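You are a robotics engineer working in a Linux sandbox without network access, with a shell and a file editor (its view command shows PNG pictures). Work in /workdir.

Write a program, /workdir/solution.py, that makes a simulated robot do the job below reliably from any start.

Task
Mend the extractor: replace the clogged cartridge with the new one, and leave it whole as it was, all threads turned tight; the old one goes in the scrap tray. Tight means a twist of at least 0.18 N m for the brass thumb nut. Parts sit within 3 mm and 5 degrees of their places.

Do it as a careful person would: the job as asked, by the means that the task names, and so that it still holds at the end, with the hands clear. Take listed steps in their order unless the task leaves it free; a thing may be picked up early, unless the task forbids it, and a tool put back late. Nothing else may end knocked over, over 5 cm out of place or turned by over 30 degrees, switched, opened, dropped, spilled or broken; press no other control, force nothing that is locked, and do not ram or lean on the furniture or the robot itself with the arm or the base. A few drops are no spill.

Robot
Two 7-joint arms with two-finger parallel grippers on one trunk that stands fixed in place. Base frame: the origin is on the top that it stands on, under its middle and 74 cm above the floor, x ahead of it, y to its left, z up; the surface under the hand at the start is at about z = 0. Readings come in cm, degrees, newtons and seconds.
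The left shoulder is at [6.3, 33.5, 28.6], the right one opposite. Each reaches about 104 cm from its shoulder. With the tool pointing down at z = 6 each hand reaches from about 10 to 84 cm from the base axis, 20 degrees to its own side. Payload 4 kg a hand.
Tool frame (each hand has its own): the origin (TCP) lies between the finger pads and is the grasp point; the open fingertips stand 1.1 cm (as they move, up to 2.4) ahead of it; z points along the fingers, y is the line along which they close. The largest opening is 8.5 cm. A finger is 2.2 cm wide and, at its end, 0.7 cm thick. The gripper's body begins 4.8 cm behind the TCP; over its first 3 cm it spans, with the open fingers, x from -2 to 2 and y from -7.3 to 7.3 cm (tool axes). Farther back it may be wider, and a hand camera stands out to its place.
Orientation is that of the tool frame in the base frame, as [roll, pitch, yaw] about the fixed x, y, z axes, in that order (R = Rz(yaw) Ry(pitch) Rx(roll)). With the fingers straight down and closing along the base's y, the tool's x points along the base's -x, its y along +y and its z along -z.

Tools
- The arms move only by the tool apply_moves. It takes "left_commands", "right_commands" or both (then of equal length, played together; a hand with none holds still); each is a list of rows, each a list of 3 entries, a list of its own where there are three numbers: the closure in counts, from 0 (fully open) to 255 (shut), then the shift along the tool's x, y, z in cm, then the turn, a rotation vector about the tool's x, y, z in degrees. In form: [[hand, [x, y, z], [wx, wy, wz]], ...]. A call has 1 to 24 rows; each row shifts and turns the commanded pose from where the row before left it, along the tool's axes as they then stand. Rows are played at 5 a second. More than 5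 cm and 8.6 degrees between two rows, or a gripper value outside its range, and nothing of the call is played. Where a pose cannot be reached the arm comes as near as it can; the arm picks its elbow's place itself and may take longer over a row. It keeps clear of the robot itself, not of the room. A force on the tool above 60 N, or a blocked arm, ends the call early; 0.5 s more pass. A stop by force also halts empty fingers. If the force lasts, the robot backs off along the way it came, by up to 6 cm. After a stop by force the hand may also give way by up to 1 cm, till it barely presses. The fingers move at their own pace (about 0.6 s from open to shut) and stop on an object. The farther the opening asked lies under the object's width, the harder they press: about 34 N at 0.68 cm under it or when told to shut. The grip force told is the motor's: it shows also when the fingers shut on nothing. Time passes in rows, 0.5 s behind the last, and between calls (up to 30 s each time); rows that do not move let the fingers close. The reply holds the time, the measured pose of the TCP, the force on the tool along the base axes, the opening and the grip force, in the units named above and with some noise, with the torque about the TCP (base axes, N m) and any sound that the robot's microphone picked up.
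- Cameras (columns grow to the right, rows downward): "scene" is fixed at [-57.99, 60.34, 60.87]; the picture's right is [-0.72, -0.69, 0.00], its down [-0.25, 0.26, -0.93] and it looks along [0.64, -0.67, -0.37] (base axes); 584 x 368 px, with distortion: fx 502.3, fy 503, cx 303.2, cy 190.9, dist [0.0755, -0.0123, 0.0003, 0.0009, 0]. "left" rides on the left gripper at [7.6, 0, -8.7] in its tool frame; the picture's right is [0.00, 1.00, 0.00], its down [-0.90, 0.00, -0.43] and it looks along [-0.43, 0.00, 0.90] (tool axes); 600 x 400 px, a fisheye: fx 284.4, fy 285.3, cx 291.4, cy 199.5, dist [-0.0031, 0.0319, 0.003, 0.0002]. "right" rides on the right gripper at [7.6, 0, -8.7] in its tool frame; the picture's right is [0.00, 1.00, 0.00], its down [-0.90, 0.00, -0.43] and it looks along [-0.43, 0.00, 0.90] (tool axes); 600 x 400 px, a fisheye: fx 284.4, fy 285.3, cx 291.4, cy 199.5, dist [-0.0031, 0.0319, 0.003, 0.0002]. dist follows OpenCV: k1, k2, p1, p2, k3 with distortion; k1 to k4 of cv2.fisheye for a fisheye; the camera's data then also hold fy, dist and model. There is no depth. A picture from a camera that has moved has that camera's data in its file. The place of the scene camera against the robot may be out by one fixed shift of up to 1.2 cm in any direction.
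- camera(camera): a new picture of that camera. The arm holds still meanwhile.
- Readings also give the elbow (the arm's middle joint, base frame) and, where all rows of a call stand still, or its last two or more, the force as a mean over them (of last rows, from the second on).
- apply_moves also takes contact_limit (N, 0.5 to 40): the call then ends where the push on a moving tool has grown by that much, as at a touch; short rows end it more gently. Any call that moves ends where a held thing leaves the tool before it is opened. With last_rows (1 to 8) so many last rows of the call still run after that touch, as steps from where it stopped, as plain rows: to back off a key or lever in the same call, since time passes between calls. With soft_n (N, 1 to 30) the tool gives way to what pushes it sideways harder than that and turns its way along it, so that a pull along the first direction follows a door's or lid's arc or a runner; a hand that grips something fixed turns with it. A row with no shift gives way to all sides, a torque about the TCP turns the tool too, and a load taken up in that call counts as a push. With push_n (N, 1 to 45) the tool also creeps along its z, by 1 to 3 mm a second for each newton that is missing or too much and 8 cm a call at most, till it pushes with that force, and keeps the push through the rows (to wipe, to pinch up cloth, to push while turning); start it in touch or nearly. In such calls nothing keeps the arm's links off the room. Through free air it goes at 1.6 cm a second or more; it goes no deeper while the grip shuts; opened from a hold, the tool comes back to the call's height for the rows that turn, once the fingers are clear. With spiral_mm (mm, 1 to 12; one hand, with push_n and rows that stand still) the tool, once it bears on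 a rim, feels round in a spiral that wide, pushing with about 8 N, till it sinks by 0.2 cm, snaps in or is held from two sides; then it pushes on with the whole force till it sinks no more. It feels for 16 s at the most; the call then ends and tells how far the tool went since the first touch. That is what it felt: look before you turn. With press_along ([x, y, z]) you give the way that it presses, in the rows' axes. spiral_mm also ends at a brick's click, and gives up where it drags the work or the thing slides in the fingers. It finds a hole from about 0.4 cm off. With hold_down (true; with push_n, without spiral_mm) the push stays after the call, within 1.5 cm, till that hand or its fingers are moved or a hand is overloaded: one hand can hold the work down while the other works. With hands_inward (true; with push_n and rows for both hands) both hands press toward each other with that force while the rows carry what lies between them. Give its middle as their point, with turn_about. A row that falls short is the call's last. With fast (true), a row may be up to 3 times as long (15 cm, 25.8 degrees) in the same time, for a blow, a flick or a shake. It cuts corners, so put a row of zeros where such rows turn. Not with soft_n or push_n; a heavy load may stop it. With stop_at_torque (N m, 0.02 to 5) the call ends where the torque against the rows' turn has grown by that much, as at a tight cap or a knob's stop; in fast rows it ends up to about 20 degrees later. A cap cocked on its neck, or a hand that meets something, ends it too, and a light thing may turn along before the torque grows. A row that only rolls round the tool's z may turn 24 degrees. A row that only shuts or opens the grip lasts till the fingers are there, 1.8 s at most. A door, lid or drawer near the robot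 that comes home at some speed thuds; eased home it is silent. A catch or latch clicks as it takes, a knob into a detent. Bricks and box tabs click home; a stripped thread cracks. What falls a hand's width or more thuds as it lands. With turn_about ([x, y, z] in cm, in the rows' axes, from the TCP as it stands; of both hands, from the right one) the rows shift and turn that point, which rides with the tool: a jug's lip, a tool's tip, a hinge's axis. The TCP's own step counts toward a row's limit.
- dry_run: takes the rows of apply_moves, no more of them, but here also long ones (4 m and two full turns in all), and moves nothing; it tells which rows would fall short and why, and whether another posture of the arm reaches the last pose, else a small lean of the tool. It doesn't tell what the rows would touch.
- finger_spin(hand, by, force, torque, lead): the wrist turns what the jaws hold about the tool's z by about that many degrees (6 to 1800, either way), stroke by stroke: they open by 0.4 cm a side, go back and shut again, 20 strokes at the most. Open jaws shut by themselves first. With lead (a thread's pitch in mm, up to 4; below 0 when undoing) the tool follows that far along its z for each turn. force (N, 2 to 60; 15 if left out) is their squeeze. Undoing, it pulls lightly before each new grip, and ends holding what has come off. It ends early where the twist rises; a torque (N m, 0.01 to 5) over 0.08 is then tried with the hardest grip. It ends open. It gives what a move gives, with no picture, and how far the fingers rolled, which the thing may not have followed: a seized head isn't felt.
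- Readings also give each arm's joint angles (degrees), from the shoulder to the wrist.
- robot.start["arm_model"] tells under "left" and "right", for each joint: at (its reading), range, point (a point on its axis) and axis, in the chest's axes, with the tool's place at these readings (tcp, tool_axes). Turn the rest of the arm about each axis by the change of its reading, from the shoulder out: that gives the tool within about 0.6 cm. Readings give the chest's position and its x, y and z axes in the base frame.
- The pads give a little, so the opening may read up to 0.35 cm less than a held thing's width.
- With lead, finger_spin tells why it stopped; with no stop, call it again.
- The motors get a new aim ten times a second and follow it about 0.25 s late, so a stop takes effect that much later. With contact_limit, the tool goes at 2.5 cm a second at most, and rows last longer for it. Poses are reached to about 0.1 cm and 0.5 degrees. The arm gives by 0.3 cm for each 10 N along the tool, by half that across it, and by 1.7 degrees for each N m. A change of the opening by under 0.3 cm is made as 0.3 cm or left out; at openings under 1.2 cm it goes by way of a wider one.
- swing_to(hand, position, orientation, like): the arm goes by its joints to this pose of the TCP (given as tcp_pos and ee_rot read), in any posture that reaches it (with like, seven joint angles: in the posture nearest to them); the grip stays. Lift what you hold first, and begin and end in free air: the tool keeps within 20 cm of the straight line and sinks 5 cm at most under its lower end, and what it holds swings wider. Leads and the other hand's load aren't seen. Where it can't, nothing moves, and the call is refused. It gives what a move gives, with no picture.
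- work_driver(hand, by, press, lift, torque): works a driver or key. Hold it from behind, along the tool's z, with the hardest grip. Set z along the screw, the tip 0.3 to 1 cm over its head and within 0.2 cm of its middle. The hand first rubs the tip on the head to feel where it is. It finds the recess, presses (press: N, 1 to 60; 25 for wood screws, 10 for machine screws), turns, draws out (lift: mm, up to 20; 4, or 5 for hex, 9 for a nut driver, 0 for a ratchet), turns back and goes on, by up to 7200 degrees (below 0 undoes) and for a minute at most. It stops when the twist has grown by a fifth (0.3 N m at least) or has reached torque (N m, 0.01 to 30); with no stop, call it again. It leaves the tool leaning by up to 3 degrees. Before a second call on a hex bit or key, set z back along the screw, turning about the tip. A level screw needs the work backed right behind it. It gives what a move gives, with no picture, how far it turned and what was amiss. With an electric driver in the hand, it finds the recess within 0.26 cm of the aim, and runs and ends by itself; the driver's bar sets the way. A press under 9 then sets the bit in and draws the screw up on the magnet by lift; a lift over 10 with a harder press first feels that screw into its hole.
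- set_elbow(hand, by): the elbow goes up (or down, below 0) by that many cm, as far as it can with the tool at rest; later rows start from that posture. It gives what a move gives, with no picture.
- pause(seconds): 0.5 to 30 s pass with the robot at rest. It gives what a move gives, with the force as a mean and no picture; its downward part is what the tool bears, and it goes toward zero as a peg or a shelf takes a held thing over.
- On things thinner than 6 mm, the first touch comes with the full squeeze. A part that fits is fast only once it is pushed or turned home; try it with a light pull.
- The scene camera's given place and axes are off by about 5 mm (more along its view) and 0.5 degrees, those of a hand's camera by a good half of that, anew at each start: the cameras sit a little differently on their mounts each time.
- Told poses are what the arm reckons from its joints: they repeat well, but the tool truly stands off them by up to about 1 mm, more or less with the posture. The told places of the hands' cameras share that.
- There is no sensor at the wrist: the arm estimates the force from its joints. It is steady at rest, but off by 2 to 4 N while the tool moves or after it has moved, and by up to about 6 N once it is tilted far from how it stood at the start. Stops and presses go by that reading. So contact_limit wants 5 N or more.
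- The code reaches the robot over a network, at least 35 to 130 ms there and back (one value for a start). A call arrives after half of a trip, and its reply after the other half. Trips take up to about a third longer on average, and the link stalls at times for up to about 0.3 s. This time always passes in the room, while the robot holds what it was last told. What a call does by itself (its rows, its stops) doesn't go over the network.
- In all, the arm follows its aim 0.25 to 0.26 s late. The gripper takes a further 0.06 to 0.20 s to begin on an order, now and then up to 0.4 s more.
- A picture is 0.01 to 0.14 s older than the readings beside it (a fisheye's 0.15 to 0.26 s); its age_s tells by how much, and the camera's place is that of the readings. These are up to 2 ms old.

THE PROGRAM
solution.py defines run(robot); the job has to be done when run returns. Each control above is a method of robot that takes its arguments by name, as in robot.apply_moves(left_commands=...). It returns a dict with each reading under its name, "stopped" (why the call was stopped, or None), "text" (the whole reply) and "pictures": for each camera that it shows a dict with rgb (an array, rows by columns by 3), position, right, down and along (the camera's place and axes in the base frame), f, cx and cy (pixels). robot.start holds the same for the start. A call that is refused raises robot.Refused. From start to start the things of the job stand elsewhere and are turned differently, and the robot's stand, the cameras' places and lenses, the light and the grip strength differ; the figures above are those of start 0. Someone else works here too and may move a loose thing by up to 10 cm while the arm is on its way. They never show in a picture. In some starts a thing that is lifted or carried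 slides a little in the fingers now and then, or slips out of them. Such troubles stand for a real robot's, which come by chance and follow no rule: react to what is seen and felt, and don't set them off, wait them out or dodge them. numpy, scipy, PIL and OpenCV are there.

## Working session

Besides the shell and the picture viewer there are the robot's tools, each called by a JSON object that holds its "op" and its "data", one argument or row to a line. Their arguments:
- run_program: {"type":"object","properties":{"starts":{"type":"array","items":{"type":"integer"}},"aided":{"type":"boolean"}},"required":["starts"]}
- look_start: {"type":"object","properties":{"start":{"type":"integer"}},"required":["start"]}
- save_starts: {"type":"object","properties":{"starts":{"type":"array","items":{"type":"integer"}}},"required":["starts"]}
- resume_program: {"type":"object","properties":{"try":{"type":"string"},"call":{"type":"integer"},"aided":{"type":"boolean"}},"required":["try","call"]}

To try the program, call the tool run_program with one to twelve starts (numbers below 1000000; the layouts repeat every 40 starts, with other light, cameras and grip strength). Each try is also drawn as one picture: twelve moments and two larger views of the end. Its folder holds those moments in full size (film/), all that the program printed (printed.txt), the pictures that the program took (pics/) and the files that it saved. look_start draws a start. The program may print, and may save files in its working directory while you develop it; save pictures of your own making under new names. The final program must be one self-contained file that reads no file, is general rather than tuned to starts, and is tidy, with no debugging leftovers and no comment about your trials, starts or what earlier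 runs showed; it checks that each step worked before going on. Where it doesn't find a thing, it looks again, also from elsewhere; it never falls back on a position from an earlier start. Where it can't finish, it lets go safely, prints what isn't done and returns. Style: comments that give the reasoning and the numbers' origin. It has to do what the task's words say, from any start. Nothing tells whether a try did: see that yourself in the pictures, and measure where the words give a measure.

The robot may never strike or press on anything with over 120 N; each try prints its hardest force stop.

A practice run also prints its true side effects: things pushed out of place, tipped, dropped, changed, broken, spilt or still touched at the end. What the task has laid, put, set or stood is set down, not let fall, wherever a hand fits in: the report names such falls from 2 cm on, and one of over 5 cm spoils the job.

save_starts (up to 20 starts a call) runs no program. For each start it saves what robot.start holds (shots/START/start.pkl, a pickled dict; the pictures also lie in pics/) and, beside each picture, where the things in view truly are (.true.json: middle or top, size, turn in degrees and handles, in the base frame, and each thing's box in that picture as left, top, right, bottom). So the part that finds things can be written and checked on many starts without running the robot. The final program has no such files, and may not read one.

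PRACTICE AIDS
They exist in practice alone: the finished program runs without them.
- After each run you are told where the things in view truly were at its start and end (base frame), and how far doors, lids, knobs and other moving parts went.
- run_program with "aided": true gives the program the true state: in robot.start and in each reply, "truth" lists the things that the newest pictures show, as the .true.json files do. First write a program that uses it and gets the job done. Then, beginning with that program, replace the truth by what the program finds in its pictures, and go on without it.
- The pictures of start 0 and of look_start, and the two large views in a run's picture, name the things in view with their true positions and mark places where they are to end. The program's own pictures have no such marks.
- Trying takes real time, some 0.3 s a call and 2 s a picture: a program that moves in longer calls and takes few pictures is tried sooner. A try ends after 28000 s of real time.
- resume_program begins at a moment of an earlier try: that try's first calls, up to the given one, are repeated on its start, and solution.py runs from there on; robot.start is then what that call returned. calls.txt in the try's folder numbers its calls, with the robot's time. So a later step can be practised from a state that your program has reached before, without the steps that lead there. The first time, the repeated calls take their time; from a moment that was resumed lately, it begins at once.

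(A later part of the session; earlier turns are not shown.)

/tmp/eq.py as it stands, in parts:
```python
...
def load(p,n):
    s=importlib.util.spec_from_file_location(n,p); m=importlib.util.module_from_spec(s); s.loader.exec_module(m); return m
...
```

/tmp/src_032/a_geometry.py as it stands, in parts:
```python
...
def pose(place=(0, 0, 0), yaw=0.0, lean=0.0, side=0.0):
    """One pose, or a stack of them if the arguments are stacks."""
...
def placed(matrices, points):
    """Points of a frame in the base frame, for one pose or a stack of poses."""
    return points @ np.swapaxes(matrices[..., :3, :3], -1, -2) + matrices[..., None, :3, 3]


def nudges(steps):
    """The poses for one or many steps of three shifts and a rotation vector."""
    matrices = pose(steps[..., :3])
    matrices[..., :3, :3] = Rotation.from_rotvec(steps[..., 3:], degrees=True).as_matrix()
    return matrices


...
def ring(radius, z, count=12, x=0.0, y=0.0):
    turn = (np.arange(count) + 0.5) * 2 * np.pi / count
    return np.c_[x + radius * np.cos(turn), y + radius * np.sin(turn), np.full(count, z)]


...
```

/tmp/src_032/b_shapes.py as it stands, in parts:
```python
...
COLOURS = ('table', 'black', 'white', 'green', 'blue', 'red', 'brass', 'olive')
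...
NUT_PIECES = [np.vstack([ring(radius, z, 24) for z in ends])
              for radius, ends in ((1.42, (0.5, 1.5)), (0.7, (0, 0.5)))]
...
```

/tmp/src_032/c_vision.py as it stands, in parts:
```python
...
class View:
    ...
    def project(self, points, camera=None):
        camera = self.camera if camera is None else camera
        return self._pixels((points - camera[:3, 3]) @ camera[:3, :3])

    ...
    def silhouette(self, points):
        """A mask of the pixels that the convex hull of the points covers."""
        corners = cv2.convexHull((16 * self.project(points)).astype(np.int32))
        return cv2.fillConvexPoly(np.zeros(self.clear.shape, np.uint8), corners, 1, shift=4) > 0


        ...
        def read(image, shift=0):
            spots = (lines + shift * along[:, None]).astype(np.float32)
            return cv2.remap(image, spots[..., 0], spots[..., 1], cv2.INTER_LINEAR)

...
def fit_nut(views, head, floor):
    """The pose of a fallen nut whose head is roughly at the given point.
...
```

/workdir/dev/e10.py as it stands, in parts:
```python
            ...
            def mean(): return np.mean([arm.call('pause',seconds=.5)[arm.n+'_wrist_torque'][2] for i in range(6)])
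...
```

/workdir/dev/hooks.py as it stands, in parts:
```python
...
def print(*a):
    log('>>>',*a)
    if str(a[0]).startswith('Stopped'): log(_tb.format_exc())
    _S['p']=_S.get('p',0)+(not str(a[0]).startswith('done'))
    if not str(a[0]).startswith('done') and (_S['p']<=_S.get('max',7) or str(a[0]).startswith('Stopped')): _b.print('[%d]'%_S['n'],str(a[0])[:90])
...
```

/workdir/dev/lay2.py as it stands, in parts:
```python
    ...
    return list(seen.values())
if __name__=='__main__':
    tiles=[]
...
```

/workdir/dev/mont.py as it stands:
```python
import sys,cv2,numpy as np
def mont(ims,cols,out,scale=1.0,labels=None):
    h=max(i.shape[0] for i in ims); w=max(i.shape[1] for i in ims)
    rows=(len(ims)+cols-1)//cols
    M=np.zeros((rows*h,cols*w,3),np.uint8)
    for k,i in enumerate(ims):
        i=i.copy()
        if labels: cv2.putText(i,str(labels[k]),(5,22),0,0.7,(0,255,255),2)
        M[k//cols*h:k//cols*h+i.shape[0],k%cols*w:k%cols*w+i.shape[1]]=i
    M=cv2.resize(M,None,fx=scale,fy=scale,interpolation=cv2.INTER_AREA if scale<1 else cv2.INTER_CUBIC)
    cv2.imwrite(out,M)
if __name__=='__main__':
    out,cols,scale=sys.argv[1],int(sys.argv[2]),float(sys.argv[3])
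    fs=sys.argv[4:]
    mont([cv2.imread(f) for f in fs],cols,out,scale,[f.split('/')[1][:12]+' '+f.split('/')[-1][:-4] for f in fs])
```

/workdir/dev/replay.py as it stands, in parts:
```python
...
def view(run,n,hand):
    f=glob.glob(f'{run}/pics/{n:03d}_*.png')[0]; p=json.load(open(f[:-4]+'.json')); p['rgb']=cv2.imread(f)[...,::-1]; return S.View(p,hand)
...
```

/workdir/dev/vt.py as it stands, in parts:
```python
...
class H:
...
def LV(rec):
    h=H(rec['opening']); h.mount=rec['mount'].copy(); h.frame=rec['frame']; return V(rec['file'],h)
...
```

```bash
cd /workdir && cat /tmp/r7.py; echo ------; cat dev/nutset.py; echo ------; cat dev/nutcls.py; echo -----; cat dev/replay.py; echo ----; cat dev/endchk.py
```

```text
import sys; sys.path.insert(0,'/workdir/dev')
from replay import *
from mont import mont
run='runs/033_start48001'; j=job(S.pose((35,-30,0),-90)); h=j.hand
ns=sorted(int(os.path.basename(f).split('_')[0]) for f in glob.glob(run+'/pics/*_right.png'))
cal=[n for n in ns if 33<n<60][:4]; print(cal)
E,q=S.fit(S.WHOLE_EXTRACTOR,[view(run,n,h) for n in cal],j.extractor.pose,(1,1,0,0,0,3),wide=True,calibrate=True,things=[(S.HOUSING,j.extractor.pose)]); print(sh(E),q,sh(h.mount)); j.extractor.pose=E
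p=j.nuts[1]; ims=[]
mn=S.optimize.minimize; F=[]
def spy(*a,**k): r=mn(*a,**k); F.append(r.fun); return r
S.optimize.minimize=spy
for B in ((916,920,924),(1099,1103,1107),(1202,1206,1210)):
    V=[view(run,n,h) for n in B]; c=V[1].camera; d=c[:3,:3]@np.array([0,-0.03,1]); mid=c[:3,3]+d*(1-c[2,3])/d[2]
    P=j.search(p,V,mid,6); print('rough',sh(P[0])); F.clear(); j.examine_nut(p,V,P[0]); print(sh(p.pose),p.sure,'upright',F[0],'head',F[1],'other',min(F[2:]))
    for v in V:
        x,y=v.project(S.hold_point(S.NUT,p.pose)).astype(int); b=((v.votes[S.COLOURS.index('brass')]+1)*127).astype(np.uint8)
        for im in (v.rgb[...,::-1].astype(np.uint8),np.dstack([b]*3)): ims.append(cv2.resize(im[y-40:y+40,x-40:x+40],None,fx=2.5,fy=2.5,interpolation=cv2.INTER_CUBIC))
mont(ims,6,'/tmp/m.png')
------
exec(open('dev/vt.py').read())
import re
S=[]
for run in sorted(glob.glob('runs/02[3-9]_start*')+glob.glob('runs/03*_start*')):
    L=looks(run); ns=list(L); last=[]; ex=False; seen=[]
    for l in open(run+'/log.txt'):
        m=re.match(r'\s+(\d+) LOOK',l)
        if m: last.append(int(m.group(1)))
        if l.startswith('# examine_nut'): ex=True
        if l.startswith('   = locate') and ex:
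            ex=False; tr=re.search(r'TRUE \[(.*?)\] y(\S+) t(\d+)',l)
            if not tr: continue
            c=np.array(tr.group(1).split(','),float); t=int(tr.group(3))
            if any(np.linalg.norm(c-c0)<1.5 and t==t0 for c0,t0 in seen): continue
            seen.append((c,t)); name=l.split('locate ')[1].split(' [')[0]
            recs=[L[n] for n in last[-3:]]
            S.append(dict(run=run,n=last[-1],recs=recs,centre=c,yaw=float(tr.group(2)),tilt=t,name=name))
pickle.dump(S,open('/tmp/nutset.pkl','wb'))
import collections; print(len(S),collections.Counter((s['tilt'],s['centre'][2]) for s in S))
------
exec(open('dev/vt.py').read())
S=pickle.load(open('/tmp/nutset.pkl','rb'))
sel=[s for s in S if s['tilt']==0 and s['centre'][2]<1][1::5]+[s for s in S if s['tilt']==41][1::5]+[s for s in S if s['tilt']==90][::2]+[s for s in S if s['tilt']==180]
def fitall(views,head,R,W,on_table=True):
    PIECES=[np.vstack([ring(radius,z,24) for z in ends]) for radius,ends in ((R,(0.5,1.5)),(0.7,(0,0.5)))]
    darks=[]
    for v in views:
        light=v.rgb[...,0]
        darks.append(1-cv2.GaussianBlur(light,(0,0),2)/(cv2.medianBlur(light.astype(np.uint8),21)+6.0))
    def unc(where):
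        total=0; bore=placed(where,np.array([[0,0,0],[0,0,1.5]])); bore=bore[bore[:,2].argmax()][None]
        for view,dark in zip(views,darks):
            mask=np.zeros(view.clear.shape,np.uint8)
            for piece in PIECES:
                cv2.fillConvexPoly(mask,cv2.convexHull((16*view.project(placed(where,piece))).astype(np.int32)),1,shift=4)
            total-=view.votes[6][mask>0].sum()
            total-=W*ndimage.map_coordinates(dark,view.project(bore)[:,::-1].T,order=1)[0]
        return total
    res={}
    for yaw,lean,height in [(0,0,1.0),(0,180,0.5)]+[(yaw,lean,1.25) for yaw in range(0,360,90) for lean in (41,90)]:
        def lying(st): return pose(np.r_[st[:2],height if on_table else st[2]],st[3],lean)@pose((0,0,-1))
        sim=np.r_[head,yaw]+np.vstack([np.zeros(4),np.diag([.3,.3,.3,30])])
        r=optimize.minimize(lambda st:unc(lying(st)),sim[0],method='Nelder-Mead',options={'initial_simplex':sim,'maxfev':120})
        res[lean]=min(res.get(lean,0),r.fun)
    return res
for s in sel:
    vs=[LV(r) for r in s['recs']]; line='%s %3d '%(s['run'][10:],s['tilt'])
    for R,W in ((1.42,500),(1.48,500)):
        r=fitall(vs,s['centre'],R,W); b=min(r.values()); line+=' | '+' '.join('%3.0f'%(1000*(1-r[k]/b)) for k in (0,41,90,180))
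    print(line,flush=True)
-----
import sys,glob,json,os,cv2,numpy as np,types
sys.path.insert(0,'/workdir')
import solution as S
np.set_printoptions(precision=2,suppress=True,linewidth=200)
def sh(T): return np.r_[T[:3,3],S.angles(T)]
class H:
    def __init__(s): s.opening=4.2; s.mount=np.eye(4); s.load=None
def view(run,n,hand):
    f=glob.glob(f'{run}/pics/{n:03d}_*.png')[0]; p=json.load(open(f[:-4]+'.json')); p['rgb']=cv2.imread(f)[...,::-1]; return S.View(p,hand)
def job(E):
    j=S.Job.__new__(S.Job); oh=S.Hand; S.Hand=lambda r,n:H(); j.__init__(None); S.Hand=oh
    j.hand=j.hands[1]; j.extractor.pose=E
    for k,t in enumerate(j.loose): t.pose=S.pose((200+30*k,0,0))
    j.table=types.SimpleNamespace(clearance=None,at=lambda l,p:1)
    return j
----
"""For each run: the last picture in which the green cartridge / blue prefilter is seen in the housing with an empty hand, and the last close look."""
import sys,glob,json,re,os,cv2,numpy as np
sys.path.insert(0,'/workdir'); sys.path.insert(0,'/workdir/dev')
import solution as S
from mont import mont
class H: opening=4.2; mount=np.eye(4)
ims=[];labs=[]
for run in sys.argv[2:]:
    start=int(run.split('start')[1].strip('/'))
    true=json.load(open(sorted(glob.glob(f'shots/{start%40}/**/*.true.json',recursive=True))[0]))
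    allt=[]
    for f in glob.glob(f'shots/{start%40}/**/*.true.json',recursive=True):
        t=json.load(open(f)); allt+= t if isinstance(t,list) else next(v for v in t.values() if isinstance(v,list))
    E=np.array(next(t['centre'] for t in allt if 'grille' in t['name']))*(1,1,0)
    files=sorted([f for f in glob.glob(run+'/pics/*.png') if 'scene' not in f],key=lambda f:int(os.path.basename(f).split('_')[0]))
    views=[]
    for f in files:
        p=json.load(open(f[:-4]+'.json')); p['rgb']=cv2.imread(f)[...,::-1]
        if np.linalg.norm(np.array(p['position'])[:2]-E[:2])>16 or p['position'][2]>36: continue
        views.append((f,S.View(p,H),p['rgb']))
    def crop(v,rgb,z):
        px=v.project(E+np.vstack([S.ring(10,z)])); c=px.mean(0); r=min(max(np.ptp(px,axis=0).max()/2,60),200)
        M=np.array([[r/110,0,c[0]-r],[0,r/110,c[1]-r]]); return cv2.warpAffine(rgb[...,::-1].copy(),M,(220,220),flags=cv2.WARP_INVERSE_MAP|cv2.INTER_LINEAR)
    out=[]
    for shape,z in ((S.NEW_CARTRIDGE,0.4),(S.PREFILTER,3.4)):
        T=S.pose(E+(0,0,z)); sc=[S.match(shape,[v],T[None])[0] for f,v,_ in views]
        lo=0 if not out else out[0]+1
        k=lo+int(np.argmax(sc[lo:])); out.append(k)
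        W,q=S.fit(shape,[views[k][1]],T,(.5,.5,0,0,0,0),things=[(S.HOUSING,S.pose(E,-90))])
        ims.append(crop(views[k][1],views[k][2],z+2)); labs.append(f'{start} {os.path.basename(views[k][0]).split("_")[0]}')
    ims.append(crop(views[-2][1],views[-2][2],6)); labs.append(f'{start} {os.path.basename(views[-2][0]).split("_")[0]}')
mont(ims,6,sys.argv[1],1.0,labs)
```

```bash
cd /workdir && sed -n 288,440p dev/src/f_job.py
```

```text
    # Seeing

    def hiding(self, but=None):
        """(shape, pose) of all that can stand in the way of a view."""
        things = [(HOUSING, self.extractor.pose)] + self.things(but)[1:]
        hand = self.hand
        if hand.load not in (None, but):
            things.append((hand.load.shape, hand.frame @ hand.grasp))
        return things

    def extractor_shape(self):
        return WHOLE_EXTRACTOR if self.is_mounted(self.grille) else OPEN_EXTRACTOR

    def move_extractor(self, where):
        change = where @ np.linalg.inv(self.extractor.pose)
        for part in self.loose[1:]:
            if self.is_mounted(part):
                part.pose = change @ part.pose
        self.extractor.pose = where

    def sight_extractor(self, view):
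        """The arm's reckoning is off by up to 0.1, differently in each posture, so take
        the extractor's place afresh from the posture in which it is to be worked on."""
        where, share = fit(self.extractor_shape(), [view], self.extractor.pose,
                           (0.2, 0.2, 0, 0, 0, 0.4), things=self.hiding())
        if share > 0.5:
            self.move_extractor(where)

    def confirm(self, part, view):
        """If the part still lies as it was believed to, take its exact pose from the view."""
        turn = 4 if part.shape.period else 0
        where, share = track(part.shape, [view], part.pose, (0.5, 0.5, 0, 0, 0, turn),
                             things=self.hiding(part))
        colours = match(part.shape, [view], where[None])[0]
        if share < (0.6 if colours > 0.3 else 0.85) or apart(where, part.pose) > 1.5:
            return False
        part.pose = where
        return True

    def search(self, part, views, middle, radius):
        """The likely poses of the part round a place, best first, at any height and tilt."""
        if not views:
            return []
        rivals = [nut.pose for nut in self.nuts if part.shape is NUT and nut is not part]
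        low, high = middle[:2] - radius, middle[:2] + radius
        level = [(where, score) for z in (0, 1.5, 3, 4.5, 6, STUD_TOP)
                 for where, score in sweep(part.shape, views, low, high, z, 3)
                 if self.table.at(self.table.clearance, where[:3, 3]) > 0
                 and all(apart(where, rival) > 1.8 for rival in rivals)]
        level = sorted(level, key=lambda find: -find[1])[:8]
        size, slant = (0.3, 3) if part.shape is NUT else (1.0, 15)
        spread = np.array([size, size, size, slant, slant, 8 if part.shape.period else 0])
        tilted = [climb(part.shape, views, climb(part.shape, views, where, spread)[0], spread / 3)
                  for where, _ in level]
        poses = []
        for where, score in sorted(level + tilted, key=lambda find: -find[1]):
            if score > 0.4 and tilt(where) < 45:    # nothing here is tall enough to prop it higher
                # Of the turns that look the same, it will have the one nearest to its last.
                alike = where @ pose(yaw=np.arange(0, 360, part.shape.period or 2))
                poses.append(alike[(alike[:, :3, 0] @ part.pose[:3, 0]).argmax()])
        return poses

    def locate(self, part):
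        """Look at the part. If it isn't where it was, search ever more widely."""
        if part.sure:
            for view in self.look_around(part.pose[:3, 3] + (0, 0, 2), LOOK_HEIGHT, [0]):
                if apart(part.pose, self.extractor.pose) < 12:
                    self.sight_extractor(view)
                if self.confirm(part, view):
                    return
        print(f'searching for the {part.name}')
        last = np.r_[part.pose[:2, 3], 3]
        farther = [place for place in last + np.vstack([ring(22, 0, 6), ring(48, 0, 8)])
                   if self.table.at(self.table.clearance, place) > 0]
        # First as far as someone may have moved it (10), then as far as it may have rolled.
        areas = [(last, LOOK_HEIGHT, 14)] + [(place, 26, 28) for place in [last] + farther]
        for place, height, radius in areas:
            rough = self.search(part, self.look_around(place, height), place, radius)
            while rough:
                middle = hold_point(part.shape, rough[0])
                rough = [where for where in rough if apart(where, rough[0]) > 5]
                views = self.look_around(middle, CLOSE_HEIGHT if part.shape is NUT else LOOK_HEIGHT)
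                poses = self.search(part, views, middle, 6)
                if poses and part.shape is NUT:
                    return self.examine_nut(part, views, poses[0])
                if poses and self.refine(part, views, poses):
                    return
        raise GiveUp(f'the {part.name} is not to be found')

    def refine(self, part, views, poses):
        """Colours tell little of height and tilt, so the outlines decide among the poses;
        returns whether they fit any. A part that lies level on the table is put exactly so."""
        turn = 4 if part.shape.period else 0
        things = self.hiding(part)
        fits = [fit(part.shape, views, where, (0.6, 0.6, 0.6, 8, 8, turn), things=things, wide=True)
                for where in poses]
        # A rim may be taken for the edge of a bed, which the colours do tell.
        fits = [(where, share + match(part.shape, views, where[None])[0] / 2)
                for where, share in fits
                if share > 0.5 and placed(where, part.shape.hull)[:, 2].min() > -0.5]
        if not fits:
            return False
        part.pose, _ = max(fits, key=lambda result: result[1])
        if tilt(part.pose) < 2 and part.pose[2, 3] < 0.2:
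            level = pose(part.pose[:3, 3] * (1, 1, 0), angles(part.pose)[0])
            part.pose, _ = fit(part.shape, views, level, (0.5, 0.5, 0, 0, 0, turn), things=things)
        part.sure = True
        return True

    def examine_nut(self, nut, views, rough):
        """See how a fallen nut lies. That stays in doubt unless it is on its stud or upright."""
        head = hold_point(NUT, rough)
        things = self.hiding(nut)
        views = [view for view in views if not view.hidden(head[None], things)[0]] or views
        floor = None
        if head[2] < 2.5:
            x, y, _ = placed(np.linalg.inv(self.extractor.pose), head[None])[0]
            if abs(x) < 9.5 and -10 < y < 8.5:      # on the base plate
                floor = PLATE_TOP
            elif distance_from(self.things(but=nut)[1:], head * (1, 1, 0) + (0, 0, 0.2)) > 0:
                floor = 0
        nut.pose = fit_nut(views, head, floor)
        head, seat = hold_point(NUT, nut.pose), self.seat(nut)
        if np.linalg.norm(head[:2] - seat[:2, 3]) < 0.4 and head[2] > STUD_TOP - 0.6:
            foot = np.clip(head[2] - NUT.hold, seat[2, 3], THREAD_TOP)
            nut.pose = pose(np.r_[seat[:2, 3], foot])
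            nut.sure = True
        else:
            nut.sure = floor is not None and tilt(nut.pose) < 1

    def inspect_load(self):
        """See how the part sits in the fingers, for it may have slid; returns the view.
        The pads leave it free to shift between them and to swivel about their axis."""
        hand, part = self.hand, self.hand.load
        view = hand.look()
        if not part.sure:
            return view
        pivot = hand.frame @ pose((0, 0, -HOLD_AHEAD))
        turn = 3 if part.shape.period else 0
        # A nut is too small to show how far off it is or how it leans.
        spread = (0.25, 0.15, 0, 0, 0, 0) if part.shape is NUT else (0.4, 0.15, 0.4, 0.5, 6, turn)
        found, share = track(part.shape, [view], hand.frame @ hand.grasp, spread, pivot)
        grasp = np.linalg.inv(hand.frame) @ found
        # So a nut that seems off the middle may as well have slid toward the fingertips.
        if share < 0.4 or part.shape is NUT and abs(hold_point(NUT, grasp)[0]) > 0.35:
            part.sure = False
            raise Mishap(f'the {part.name} sits askew in the fingers')
        hand.grasp = grasp
        return view

    # Choosing hands and poses

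    def delivery(self, hand, shape, grasp, target):
```

```bash
cd /workdir && cat dev/vt.py; sed -i "s#glob.glob('runs/03\*_start\*')#glob.glob('runs/032_start*')#" dev/nutset.py && python3 dev/nutset.py; python3 /tmp/r7.py
```

```text
# offline helpers
import sys,glob,json,pickle,time,os; sys.path.insert(0,'dev')
exec(''.join(open(f).read() for f in sorted(glob.glob('dev/src/[abc]_*.py'))))
from mont import mont
np.set_printoptions(suppress=True,precision=2,linewidth=200)
class H:
    def __init__(s,opening=8.5): s.opening=opening; s.mount=np.eye(4)
def pic(f):
    c=json.load(open(f[:-4]+'.json')); c['rgb']=cv2.imread(f)[:,:,::-1].copy(); return c
def V(f,hand,opening=None):
    if opening is not None: hand.opening=opening
    return View(pic(f),hand)
def show(T): return np.r_[T[:3,3],angles(T)]
def overlay(view,items,things=(),scale=2,reach=3):
    im=view.rgb[:,:,::-1].astype(np.uint8).copy(); 
    im=cv2.resize(im,None,fx=scale,fy=scale,interpolation=cv2.INTER_CUBIC)
    cs,_=cv2.findContours(view.clear.astype(np.uint8),cv2.RETR_LIST,cv2.CHAIN_APPROX_NONE)
    cv2.drawContours(im,[c*scale for c in cs],-1,(255,255,0),1)
    for shape,T in items:
        if not shape.walls:
            for p in view.project(placed(T,shape.points)): cv2.circle(im,tuple(((p+.5)*scale).astype(int).tolist()),1,(255,0,255),-1)
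            continue
        loc,px,ac,ok=find_edges(shape,view,T,reach,things); pr=view.project(placed(T,loc))
        for p,q,a,o in zip(pr,px,ac,ok):
            d=((q-p)*a).sum(); P=tuple(((p+.5)*scale).astype(int).tolist())
            cv2.circle(im,P,1,(0,255,0) if o and abs(d)<1 else (0,0,255),-1)
            if o: cv2.line(im,P,tuple(((p+.5+a*d*8)*scale).astype(int).tolist()),(255,0,255),1)
    return im
SH={'first nut':NUT,'second nut':NUT,'grille':GRILLE,'prefilter':PREFILTER,'old cartridge':OLD_CARTRIDGE,'new cartridge':NEW_CARTRIDGE,'scrap tray':TRAY}
def looks(run):
    """views of a run: dict n -> (record, file)"""
    vs=pickle.load(open(run+'/views.pkl','rb')); fs=[f for f in sorted(glob.glob(run+'/pics/*.png'),key=lambda f:int(os.path.basename(f).split('_')[0])) if not os.path.basename(f).startswith('000')]
    assert len(vs)==len(fs),(len(vs),len(fs))
    return {v['n']:dict(v,file=f) for v,f in zip(vs,fs)}
def LV(rec):
    h=H(rec['opening']); h.mount=rec['mount'].copy(); h.frame=rec['frame']; return V(rec['file'],h)
def hid(rec,but=None):
    P=rec['poses']; return [(HOUSING,P['extractor'])]+[(SH[k],P[k]) for k in SH if k!=but and k!=rec['load'] and P[k] is not None]
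227 Counter({(0, np.float64(0.8)): 118, (90, np.float64(1.2)): 34, (41, np.float64(1.0)): 28, (180, np.float64(0.8)): 23, (0, np.float64(7.0)): 7, (0, np.float64(1.2)): 4, (90, np.float64(2.4)): 2, (180, np.float64(2.0)): 2, (0, np.float64(6.9)): 1, (180, np.float64(1.2)): 1, (90, np.float64(1.6)): 1, (173, np.float64(1.3)): 1, (90, np.float64(2.8)): 1, (0, np.float64(7.5)): 1, (180, np.float64(2.4)): 1, (39, np.float64(7.7)): 1, (44, np.float64(7.2)): 1})
[37, 42, 47, 52]
[ 34.86 -30.06   0.   -89.82   0.     0.  ] 0.977859778597786 [ 0.01  0.19 -0.26  0.03  0.05 -0.23]
rough [41.16 -2.3  -0.41 -0.01  1.35 -0.51]
[  41.61   -1.33    1.25 -119.37   90.      0.  ] False upright -1007.312386458359 head -1054.4976581016433 other -1133.6254894930403
rough [ 42.13   9.47  -0.3  -86.     0.99  -0.  ]
[  41.94    9.21    1.5  -167.96    0.   -180.  ] False upright -2441.29045120918 head -2450.258585468349 other -2283.757533953336
rough [  34.38   14.96    0.19 -168.      0.14    0.21]
[34.36 14.92  0.    9.39  0.    0.  ] True upright -2027.284199565005 head -1966.6521928094826 other -1928.630638866907/tmp/r7.py:14: UserWarning: Gimbal lock detected. Setting third angle to zero since it is not possible to uniquely determine all angles.
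  P=j.search(p,V,mid,6); print('rough',sh(P[0])); F.clear(); j.examine_nut(p,V,P[0]); print(sh(p.pose),p.sure,'upright',F[0],'head',F[1],'other',min(F[2:]))
```

```bash
cd /workdir && nproc && cat > /tmp/r8.py <<'EOF'
exec(open('dev/vt.py').read())
S=pickle.load(open('/tmp/nutset.pkl','rb'))
# add the three looks of the unaided try
h=H(4.2); h.mount=pose((0.01,0.19,-0.26),0.03,0.05,-0.23) if pose.__code__.co_argcount>3 else None
print(pose.__code__.co_varnames[:pose.__code__.co_argcount]); print(S[0]['recs'][0].keys())
ims=[];labs=[]
for s in S:
    if s['tilt']==0 and s['centre'][2]<1:
        vs=[LV(r) for r in s['recs']]
        for v in vs:
            T=pose(np.r_[s['centre'][:2],0]); m=v.silhouette(placed(T,ring(1.2,1.5)))&~v.silhouette(placed(T,ring(0.5,1.5)))
            b=v.votes[COLOURS.index('brass')][m].mean(); c=v.rgb[m].mean(0)
            if b<0.5:
                print(s['run'],s['n'],round(b,2),c,v.table)
                x,y=v.project(s['centre']).astype(int)
                if min(x,y)>40 and y<360 and x<560:
                  for im in (v.rgb[...,::-1].astype(np.uint8),np.dstack([((v.votes[6]+1)*127).astype(np.uint8)]*3)): ims.append(cv2.resize(im[y-40:y+40,x-40:x+40],None,fx=1.6,fy=1.6,interpolation=cv2.INTER_CUBIC))
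mont(ims[:80],10,'/tmp/m.png')
EOF
python3 /tmp/r8.py
```

```text
2
('place', 'yaw', 'lean', 'side')
dict_keys(['n', 'hand', 'opening', 'frame', 'mount', 'truth', 'load', 'grasp', 'poses', 'caller', 'file'])
runs/024_start33 557 0.09 [242.07 242.75 232.77] [161. 119.  78.]
runs/025_start19 408 0.35 [252.59 251.77 227.98] [127.  94.  62.]
runs/025_start19 462 0.12 [253.63 252.69 244.09] [146. 109.  72.]
runs/025_start19 1158 0.15 [239.98 240.22 224.53] [139. 105.  71.]
runs/025_start19 2832 0.02 [253.41 252.68 244.34] [155. 120.  86.]
runs/025_start37 200 -0.01 [254.43 254.25 252.35] [183. 141.  89.]
runs/025_start39 1544 0.04 [252.38 251.1  235.89] [168. 127.  88.]
runs/025_start6 574 0.48 [254.52 254.18 218.03] [146. 108.  69.]
runs/025_start6 1031 0.32 [254.06 253.51 224.62] [152. 115.  74.]
runs/025_start6 1031 0.16 [253.78 253.3  207.88] [186. 146. 101.]
runs/025_start6 1128 0.14 [254.56 254.55 229.63] [150. 112.  73.]
runs/027_start13 345 0.07 [252.86 248.45 231.17] [144. 100.  61.]
runs/027_start19 413 0.4 [246.21 247.78 224.21] [132.  98.  65.]
runs/027_start19 1435 0.27 [251.02 249.34 227.99] [140. 104.  70.]
runs/027_start24 345 -0.05 [234.41 233.37 226.22] [157. 127.  94.]
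runs/027_start24 988 0.45 [233.69 232.9  210.43] [131.  99.  67.]
runs/027_start24 1467 -0.03 [245.74 244.69 237.03] [165. 133.  97.]
runs/027_start24 1467 0.36 [237.6  236.18 203.38] [166. 134.  98.]
runs/027_start24 1562 0.25 [235.92 234.94 221.81] [158. 128.  94.]
runs/027_start37 199 -0.01 [254.51 254.32 251.94] [183. 141.  89.]
runs/027_start37 1300 0.15 [254.29 254.   208.12] [187. 144.  93.]
runs/027_start37 1300 0.26 [254.69 254.52 217.79] [188. 142.  88.]
runs/027_start6 460 0.06 [254.67 254.57 232.81] [145. 108.  70.]
runs/027_start6 1314 0.34 [251.49 250.33 222.54] [141. 104.  66.]
runs/027_start6 1553 0.02 [254.66 254.57 242.45] [160. 120.  78.]
runs/027_start6 1598 0.48 [254.53 254.42 221.43] [150. 113.  73.]
runs/029_start0 389 -0.03 [253.14 252.29 236.31] [182. 140. 101.]
runs/032_start13 307 -0.49 [236.05 231.86 216.17] [159. 116.  75.]
runs/032_start13 592 -0.01 [254.28 254.02 235.17] [202. 149.  96.]
runs/032_start13 592 0.25 [254.36 254.03 234.07] [173. 127.  83.]
runs/032_start13 1355 0.45 [254.42 253.53 199.53] [190. 141.  91.]
runs/032_start22 226 0.39 [254.77 254.69 225.18] [123.  86.  51.]
runs/032_start22 390 0.1 [254.69 254.67 238.25] [134.  94.  56.]
runs/032_start24 342 -0.0 [253.34 252.64 241.79] [150. 114.  78.]
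runs/032_start24 492 -0.0 [254.26 254.04 247.01] [175. 142. 105.]
runs/032_start24 1477 -0.0 [254.34 254.07 248.29] [171. 136.  99.]
runs/032_start24 1519 0.14 [236.13 235.39 226.06] [158. 128.  95.]
```

View /tmp/m.png

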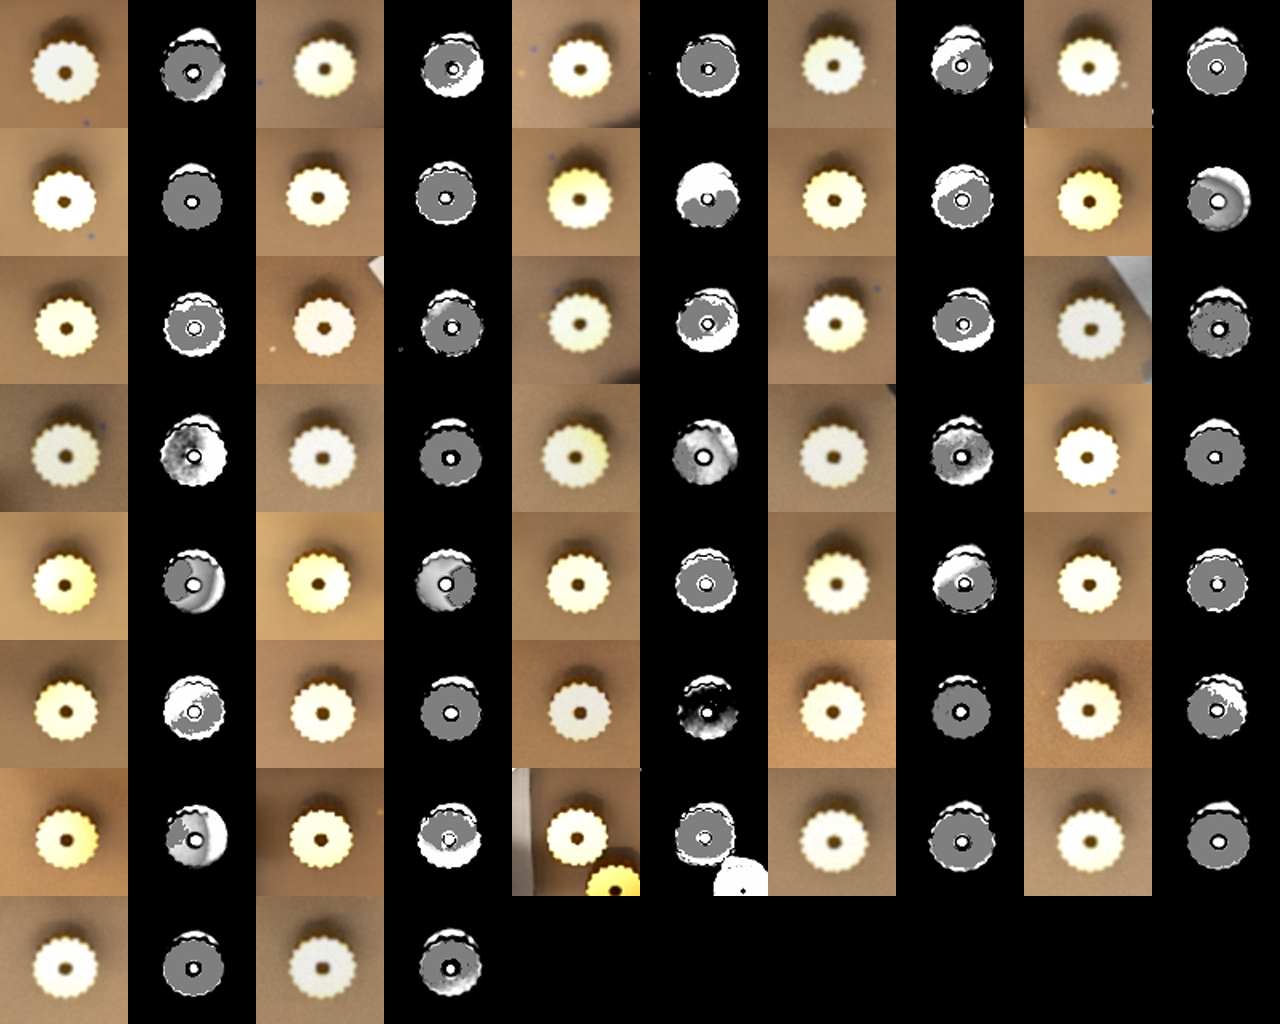

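```bash
cd /workdir && cat > dev/nutbench.py <<'EOF'
"""Attitude classification of fit_nut on recorded cases; argv: variant names."""
exec(open('dev/vt.py').read())
import multiprocessing as mp, collections, warnings
warnings.simplefilter('ignore'); cv2.setNumThreads(1)
SET=pickle.load(open('/tmp/nutset.pkl','rb'))
SET=[s for s in SET if (s['tilt'],s['centre'][2]) in ((0,.8),(90,1.2),(41,1.0),(180,.8),(0,1.2),(180,1.2),(90,1.6))]
for s in SET: s['floor']=0.4 if (s['tilt'],s['centre'][2]) in ((0,1.2),(180,1.2),(90,1.6)) else 0
run='runs/033_start48001'
for B,c in (((916,920,924),(41.16,-2.3,.8)),((1099,1103,1107),(42.0,9.3,.8)),((1202,1206,1210),(34.36,14.92,.8))):
    SET.append(dict(run=run,n=B[0],tilt=0,floor=0,centre=np.array(c),recs=[dict(file=f'{run}/pics/{n}_right.png',opening=4.2,mount=nudges(np.array([0.01,0.19,-0.26,0.03,0.05,-0.23])),frame=None) for n in B]))
B=COLOURS.index('brass')
def patch(view,thr,close):
    bright=(view.rgb.mean(2)>thr*view.table.mean())&(view.clear>0)
    labels,_=ndimage.label(bright); sizes=np.bincount(labels.ravel())
    votes=np.maximum(view.votes[B],2.0*((sizes[labels]<3000)&bright)-1)*view.clear
    if close: votes=cv2.morphologyEx(votes.astype(np.float32),cv2.MORPH_CLOSE,np.ones((close,close)))
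    return votes
VAR={'old':lambda v:v.votes[B],'p13':lambda v:patch(v,1.3,0),'p13c3':lambda v:patch(v,1.3,3),'p13c5':lambda v:patch(v,1.3,5),'p12c3':lambda v:patch(v,1.2,3),
     'c3':lambda v:cv2.morphologyEx(v.votes[B].astype(np.float32),cv2.MORPH_CLOSE,np.ones((3,3)))}
mn=optimize.minimize
def one(a):
    k,name=a; s=SET[k]; vs=[LV(r) for r in s['recs']]
    for v in vs: v.votes[B]=VAR[name](v)
    F=[]
    def spy(*a,**k): r=mn(*a,**k); F.append(r.fun); return r
    optimize.minimize=spy
    head=s['centre']+np.random.default_rng(k).normal(size=3)*0.2
    T=fit_nut(vs,head,s['floor'])
    return {0:F[0],180:F[1],41:min(F[2::2]),90:min(F[3::2])}
if __name__=='__main__':
    for name in sys.argv[1:]:
        t=time.time()
        with mp.Pool(2) as p: R=p.map(one,[(k,name) for k in range(len(SET))])
        pickle.dump(R,open(f'/tmp/bench_{name}.pkl','wb'))
        M=collections.defaultdict(list)
        for s,r in zip(SET,R):
            m=min(v for k,v in r.items() if k!=s['tilt'])-r[s['tilt']]; M[s['tilt']].append(m)
            if m<0: print('  wrong',s['run'],s['n'],s['tilt'],{k:round(v) for k,v in r.items()})
        print(name,round(time.time()-t),{k:(len(v),np.percentile(v,[0,5,25,50]).round().tolist()) for k,v in M.items()},flush=True)
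EOF
OMP_NUM_THREADS=1 OPENBLAS_NUM_THREADS=1 timeout 570 python3 dev/nutbench.py old
```

```text
  wrong runs/025_start39 487 0 {0: 217, 180: 320, 41: -68, 90: -297}
  wrong runs/025_start8 196 0 {0: 19, 180: 155, 41: -78, 90: -343}
  wrong runs/027_start13 1034 180 {0: -1235, 180: -1424, 41: -1620, 90: -1968}
  wrong runs/027_start24 1467 0 {0: -1741, 180: -1748, 41: -1639, 90: -1661}
  wrong runs/032_start13 307 0 {0: -1881, 180: -1915, 41: -1684, 90: -1827}
  wrong runs/032_start13 1355 0 {0: -2772, 180: -2791, 41: -2570, 90: -2344}
  wrong runs/032_start7 1090 0 {0: -2828, 180: -2988, 41: -2705, 90: -2518}
  wrong runs/033_start48001 916 0 {0: -952, 180: -1082, 41: -902, 90: -1134}
  wrong runs/033_start48001 1099 0 {0: -2388, 180: -2524, 41: -2132, 90: -2135}
  wrong runs/033_start48001 1202 0 {0: -1970, 180: -2039, 41: -1683, 90: -1931}
old 277 {0: (125, [-513.0, -31.0, 160.0, 247.0]), 90: (35, [326.0, 402.0, 842.0, 938.0]), 41: (28, [84.0, 172.0, 276.0, 334.0]), 180: (24, [-543.0, 109.0, 138.0, 166.0])}
```

```bash
cd /workdir && OMP_NUM_THREADS=1 OPENBLAS_NUM_THREADS=1 python3 dev/nutbench.py p13 p13c3 p13c5 > /tmp/bench.txt 2>&1; cat /tmp/bench.txt
```

```text
Still running in the background as job /tmp/bash_jobs.1000/b88a491dfcd0 (pid 9427).
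```

```bash
cat /tmp/bench.txt
```

```text
  wrong runs/025_start39 487 0 {0: 217, 180: 320, 41: -68, 90: -297}
  wrong runs/025_start8 196 0 {0: -1, 180: 155, 41: -60, 90: -363}
  wrong runs/027_start13 1034 180 {0: -1239, 180: -1425, 41: -1622, 90: -1970}
  wrong runs/032_start7 201 0 {0: -3474, 180: -3433, 41: -3480, 90: -3062}
  wrong runs/032_start7 1090 0 {0: -2828, 180: -2983, 41: -2718, 90: -2518}
  wrong runs/033_start48001 1099 0 {0: -3904, 180: -3942, 41: -3532, 90: -3128}
p13 294 {0: (125, [-513.0, 44.0, 249.0, 299.0]), 90: (35, [326.0, 402.0, 843.0, 934.0]), 41: (28, [84.0, 172.0, 276.0, 334.0]), 180: (24, [-545.0, 117.0, 141.0, 162.0])}
  wrong runs/025_start39 487 0 {0: 146, 180: 250, 41: -134, 90: -363}
  wrong runs/025_start8 196 0 {0: -34, 180: 124, 41: -98, 90: -395}
  wrong runs/027_start13 1034 180 {0: -1263, 180: -1445, 41: -1631, 90: -1988}
  wrong runs/032_start7 201 0 {0: -3540, 180: -3488, 41: -3551, 90: -3082}
  wrong runs/032_start7 1090 0 {0: -2839, 180: -3000, 41: -2736, 90: -2536}
  wrong runs/033_start48001 1099 0 {0: -4062, 180: -4094, 41: -3682, 90: -3252}
p13c3 286 {0: (125, [-508.0, 38.0, 249.0, 304.0]), 90: (35, [326.0, 402.0, 843.0, 934.0]), 41: (28, [84.0, 171.0, 278.0, 334.0]), 180: (24, [-542.0, 113.0, 138.0, 157.0])}
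  wrong runs/025_start39 487 0 {0: 123, 180: 227, 41: -163, 90: -389}
  wrong runs/025_start8 196 0 {0: -60, 180: 101, 41: -124, 90: -412}
  wrong runs/027_start13 1034 180 {0: -1295, 180: -1477, 41: -1659, 90: -2007}
  wrong runs/032_start7 201 0 {0: -3641, 180: -3562, 41: -3654, 90: -3138}
  wrong runs/032_start7 1090 0 {0: -2922, 180: -3051, 41: -2811, 90: -2600}
  wrong runs/033_start48001 1099 0 {0: -4089, 180: -4123, 41: -3707, 90: -3265}
p13c5 289 {0: (125, [-512.0, 56.0, 253.0, 306.0]), 90: (35, [328.0, 401.0, 838.0, 933.0]), 41: (28, [85.0, 173.0, 282.0, 344.0]), 180: (24, [-529.0, 116.0, 142.0, 156.0])}
```

```bash
cd /workdir && cat > /tmp/r9.py <<'EOF'
import sys; sys.argv=['x']
src=open('dev/nutbench.py').read().split("if __name__")[0]; exec(src)
want=[('025_start39',487),('025_start8',196),('027_start13',1034),('032_start7',201),('032_start7',1090),('033_start48001',1099)]
ims=[]
for s in SET:
    if (s['run'][5:],s['n']) in want:
        print(s['run'],s['n'],s['centre'],s['tilt'])
        for r in s['recs']:
            v=LV(r); T=pose(np.r_[s['centre'][:2],0])
            x,y=v.project(s['centre']).astype(int); b=((patch(v,1.3,0)+1)*127).astype(np.uint8)
            for im in (v.rgb[...,::-1].astype(np.uint8),np.dstack([b]*3)):
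                im=cv2.copyMakeBorder(im,300,300,300,300,0); c=cv2.resize(im[y+260:y+340,x+260:x+340],None,fx=2.5,fy=2.5,interpolation=cv2.INTER_CUBIC)
                for piece in NUT_PIECES:
                    px=(v.project(placed(T,piece))-(x-40,y-40)+.5)*2.5; cv2.polylines(c,[cv2.convexHull(px.astype(np.int32))],True,(255,0,255),1)
                ims.append(c)
mont(ims,6,'/tmp/m.png')
EOF
python3 /tmp/r9.py
```

```text
runs/025_start39 487 [ 26.5 -16.4   1.2] 0
runs/025_start8 196 [ 26.2 -32.5   1.2] 0
runs/027_start13 1034 [ 36.  -38.9   1.2] 180
runs/032_start7 201 [19.4 12.3  1.2] 0
runs/032_start7 1090 [16.5 22.   1.2] 0
runs/033_start48001 1099 [42.   9.3  0.8] 0
```

View /tmp/m.png

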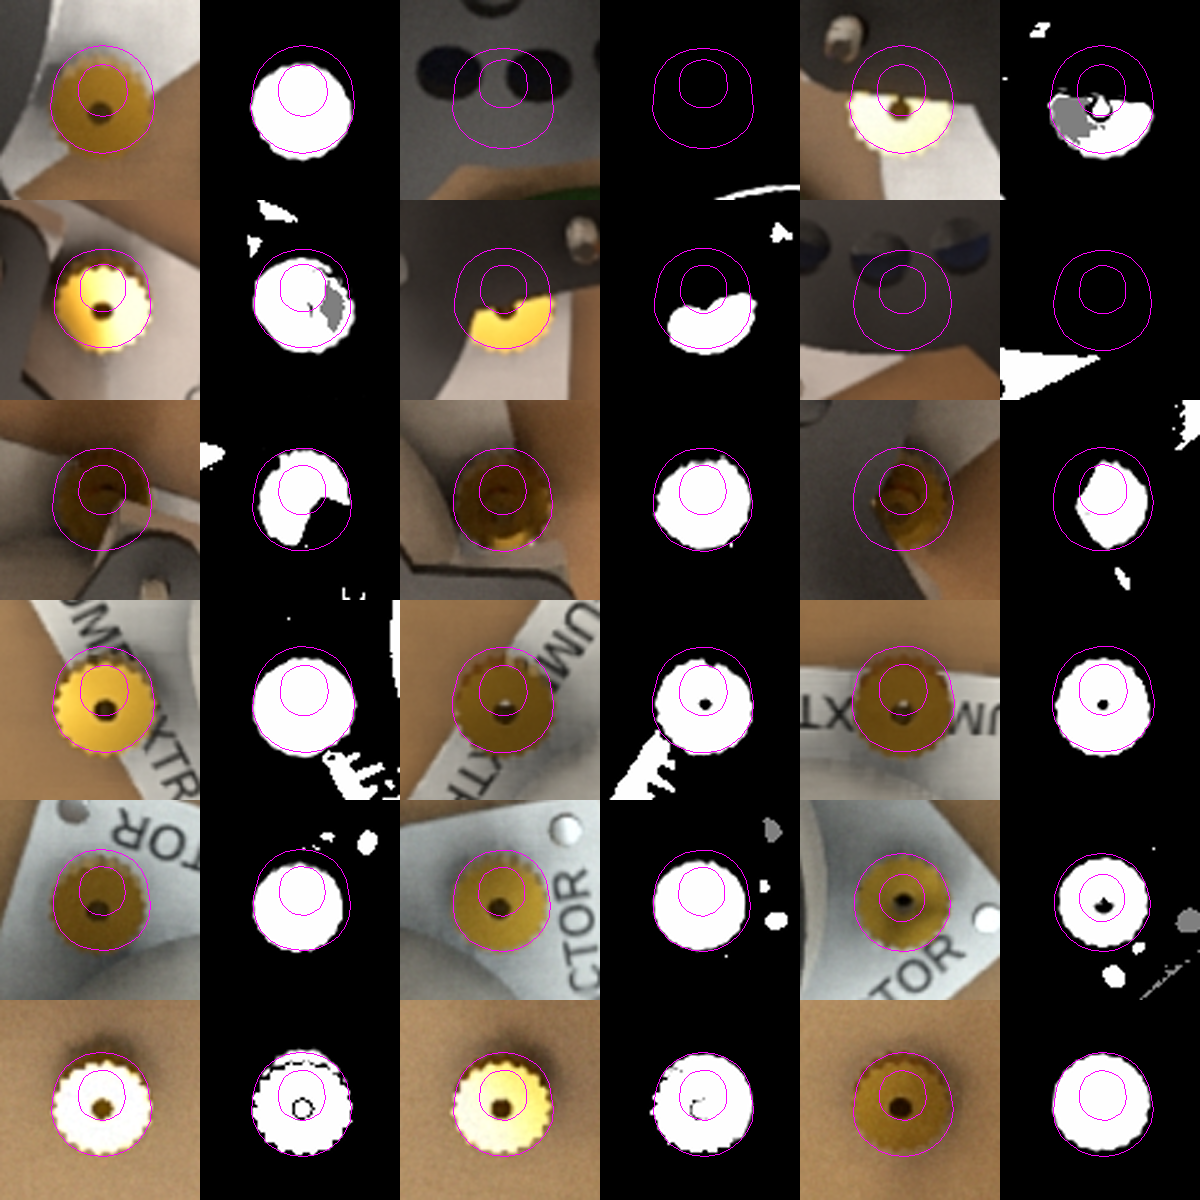

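```bash
cd /workdir && cat > /tmp/r10.py <<'EOF'
import sys; sys.argv=['x']
src=open('dev/nutbench.py').read().split("if __name__")[0]; exec(src)
R=pickle.load(open('/tmp/bench_p13.pkl','rb')); R0=pickle.load(open('/tmp/bench_old.pkl','rb'))
rows=[]
for s,r,r0 in zip(SET,R,R0):
    if s['floor']==0 and s['tilt'] in (0,180):
        rows.append((s['tilt'],round(r[180]-r[0]),round(r0[180]-r0[0]),s['run'][5:],s['n']))
for t in (0,180):
    x=sorted(r for r in rows if r[0]==t); print(t); 
    for r in (x[:12] if t==0 else x[-6:]): print('  ',r)
# triangulate the bore
def bore(s):
    A=np.zeros((3,3)); b=np.zeros(3); rays=[]
    for r in s['recs']:
        v=LV(r); red=v.rgb[...,0]; d=1-cv2.GaussianBlur(red,(0,0),2)/(cv2.medianBlur(red.astype(np.uint8),21)+6.0)
        x,y=v.project(np.r_[s['centre'][:2],1.5]).astype(int); w=d[y-12:y+13,x-12:x+13]; w=np.maximum(w-0.6*w.max(),0); cy,cx=ndimage.center_of_mass(w)
        rays.append((v,np.array([x-12+cx,y-12+cy])))
    r=optimize.least_squares(lambda p:np.concatenate([v.project(p)-px for v,px in rays]),s['centre'])
    return r.x,np.abs(r.fun).max()
for t in (0,180):
    Z=[(round(bore(s)[0][2],2),round(bore(s)[1],1),s['run'][5:]) for s in SET if s['floor']==0 and s['tilt']==t]
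    z=np.array([a[0] for a in Z]); print(t,np.percentile(z,[0,5,25,50,75,95,100])); print(sorted(Z)[:8],sorted(Z)[-4:]); print(Z[-3:])
EOF
python3 /tmp/r10.py; grep -n "class Hand" -A40 dev/src/d_hand.py | head -80
```

```text
0
   (0, -38, -136, '033_start48001', 1099)
   (0, 0, -131, '033_start48001', 916)
   (0, 32, -69, '033_start48001', 1202)
   (0, 91, 22, '032_start7', 1436)
   (0, 96, 96, '032_start7', 526)
   (0, 105, 101, '032_start7', 1196)
   (0, 119, 66, '027_start13', 345)
   (0, 121, -19, '032_start13', 1355)
   (0, 124, -34, '032_start13', 307)
   (0, 159, 83, '025_start39', 1154)
   (0, 185, 173, '025_start19', 2784)
   (0, 190, 120, '032_start7', 325)
180
   (180, -142, -139, '025_start6', 1744)
   (180, -138, -134, '032_start35', 1037)
   (180, -136, -140, '025_start6', 776)
   (180, -134, -169, '027_start19', 995)
   (180, -117, -134, '025_start6', 1680)
   (180, -117, -117, '027_start6', 1167)
0 [0.95 1.43 1.47 1.5  1.53 1.56 1.58]
[(np.float64(0.95), np.float64(5.9), '025_start19'), (np.float64(1.24), np.float64(0.1), '033_start48001'), (np.float64(1.26), np.float64(0.2), '033_start48001'), (np.float64(1.28), np.float64(0.2), '033_start48001'), (np.float64(1.42), np.float64(0.2), '032_start22'), (np.float64(1.42), np.float64(0.3), '032_start7'), (np.float64(1.43), np.float64(0.1), '027_start30'), (np.float64(1.43), np.float64(0.1), '032_start22')] [(np.float64(1.58), np.float64(0.2), '025_start6'), (np.float64(1.58), np.float64(0.2), '027_start24'), (np.float64(1.58), np.float64(0.4), '025_start6'), (np.float64(1.58), np.float64(0.4), '027_start6')]
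[(np.float64(1.28), np.float64(0.2), '033_start48001'), (np.float64(1.26), np.float64(0.2), '033_start48001'), (np.float64(1.24), np.float64(0.1), '033_start48001')]
180 [1.42 1.43 1.46 1.48 1.53 1.55 1.56]
[(np.float64(1.42), np.float64(0.2), '032_start24'), (np.float64(1.43), np.float64(0.1), '032_start7'), (np.float64(1.43), np.float64(0.4), '027_start39'), (np.float64(1.44), np.float64(0.1), '032_start24'), (np.float64(1.45), np.float64(0.2), '027_start30'), (np.float64(1.46), np.float64(0.2), '032_start24'), (np.float64(1.47), np.float64(0.4), '027_start39'), (np.float64(1.48), np.float64(0.1), '027_start13')] [(np.float64(1.54), np.float64(0.4), '027_start37'), (np.float64(1.54), np.float64(0.4), '027_start6'), (np.float64(1.55), np.float64(0.3), '025_start6'), (np.float64(1.56), np.float64(0.1), '025_start6')]
[(np.float64(1.48), np.float64(0.1), '032_start35'), (np.float64(1.43), np.float64(0.1), '032_start7'), (np.float64(1.51), np.float64(0.2), '032_start8')]
26:class Hand:
27-    """One arm with its gripper and camera."""
28-
29-    def __init__(self, robot, name):
30-        self.robot, self.name = robot, name
31-        self.readings = robot.start
32-        self.outward = 1 if name == 'left' else -1
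33-        first_joint = robot.start['arm_model'][name]['point'][0]
34-        self.shoulder = np.add(robot.start['chest position'], (first_joint[0], first_joint[1], 0))
35-        # The robot keeps the hand this far from the axes of its mast and its arms' columns.
36-        self.posts = [((0, 0), 4.5), (self.shoulder[:2], 6.2), (self.shoulder[:2] * (1, -1), 6.2)]
37-        self.failures = []          # (pose, weight) where something went wrong
38-        self.closure = 0
39-        self.aim = self.frame       # where the last path was meant to end
40-        self.mount = np.eye(4)      # the camera's true pose in its told one
41-        self.calibrated = False
42-        self.load = None            # the part in the fingers
43-        self.grasp = np.eye(4)      # and its pose in the hand's frame
44-
45-    def reading(self, name):
46-        return self.readings[f'{self.name}_{name}']
47-
48-    @property
49-    def opening(self):
50-        return self.reading('gripper_width')
51-
52-    @property
53-    def frame(self):
54-        roll, pitch, yaw = self.reading('ee_rot')
55-        return pose(self.reading('tcp_pos'), yaw, pitch, roll - 180)
56-
57-    @property
58-    def bears(self):
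59-        """Whether the hand presses on something: a free one reads up to 10 N."""
60-        return np.linalg.norm(self.reading('ft_force')) > 12
61-
62-    def mishap(self, text, where):
63-        """The Mishap for a pose that didn't work out; others are preferred to it from now on."""
64-        self.failures.append((where, 30))
65-        return Mishap(f'the {self.name} {text}')
66-
```

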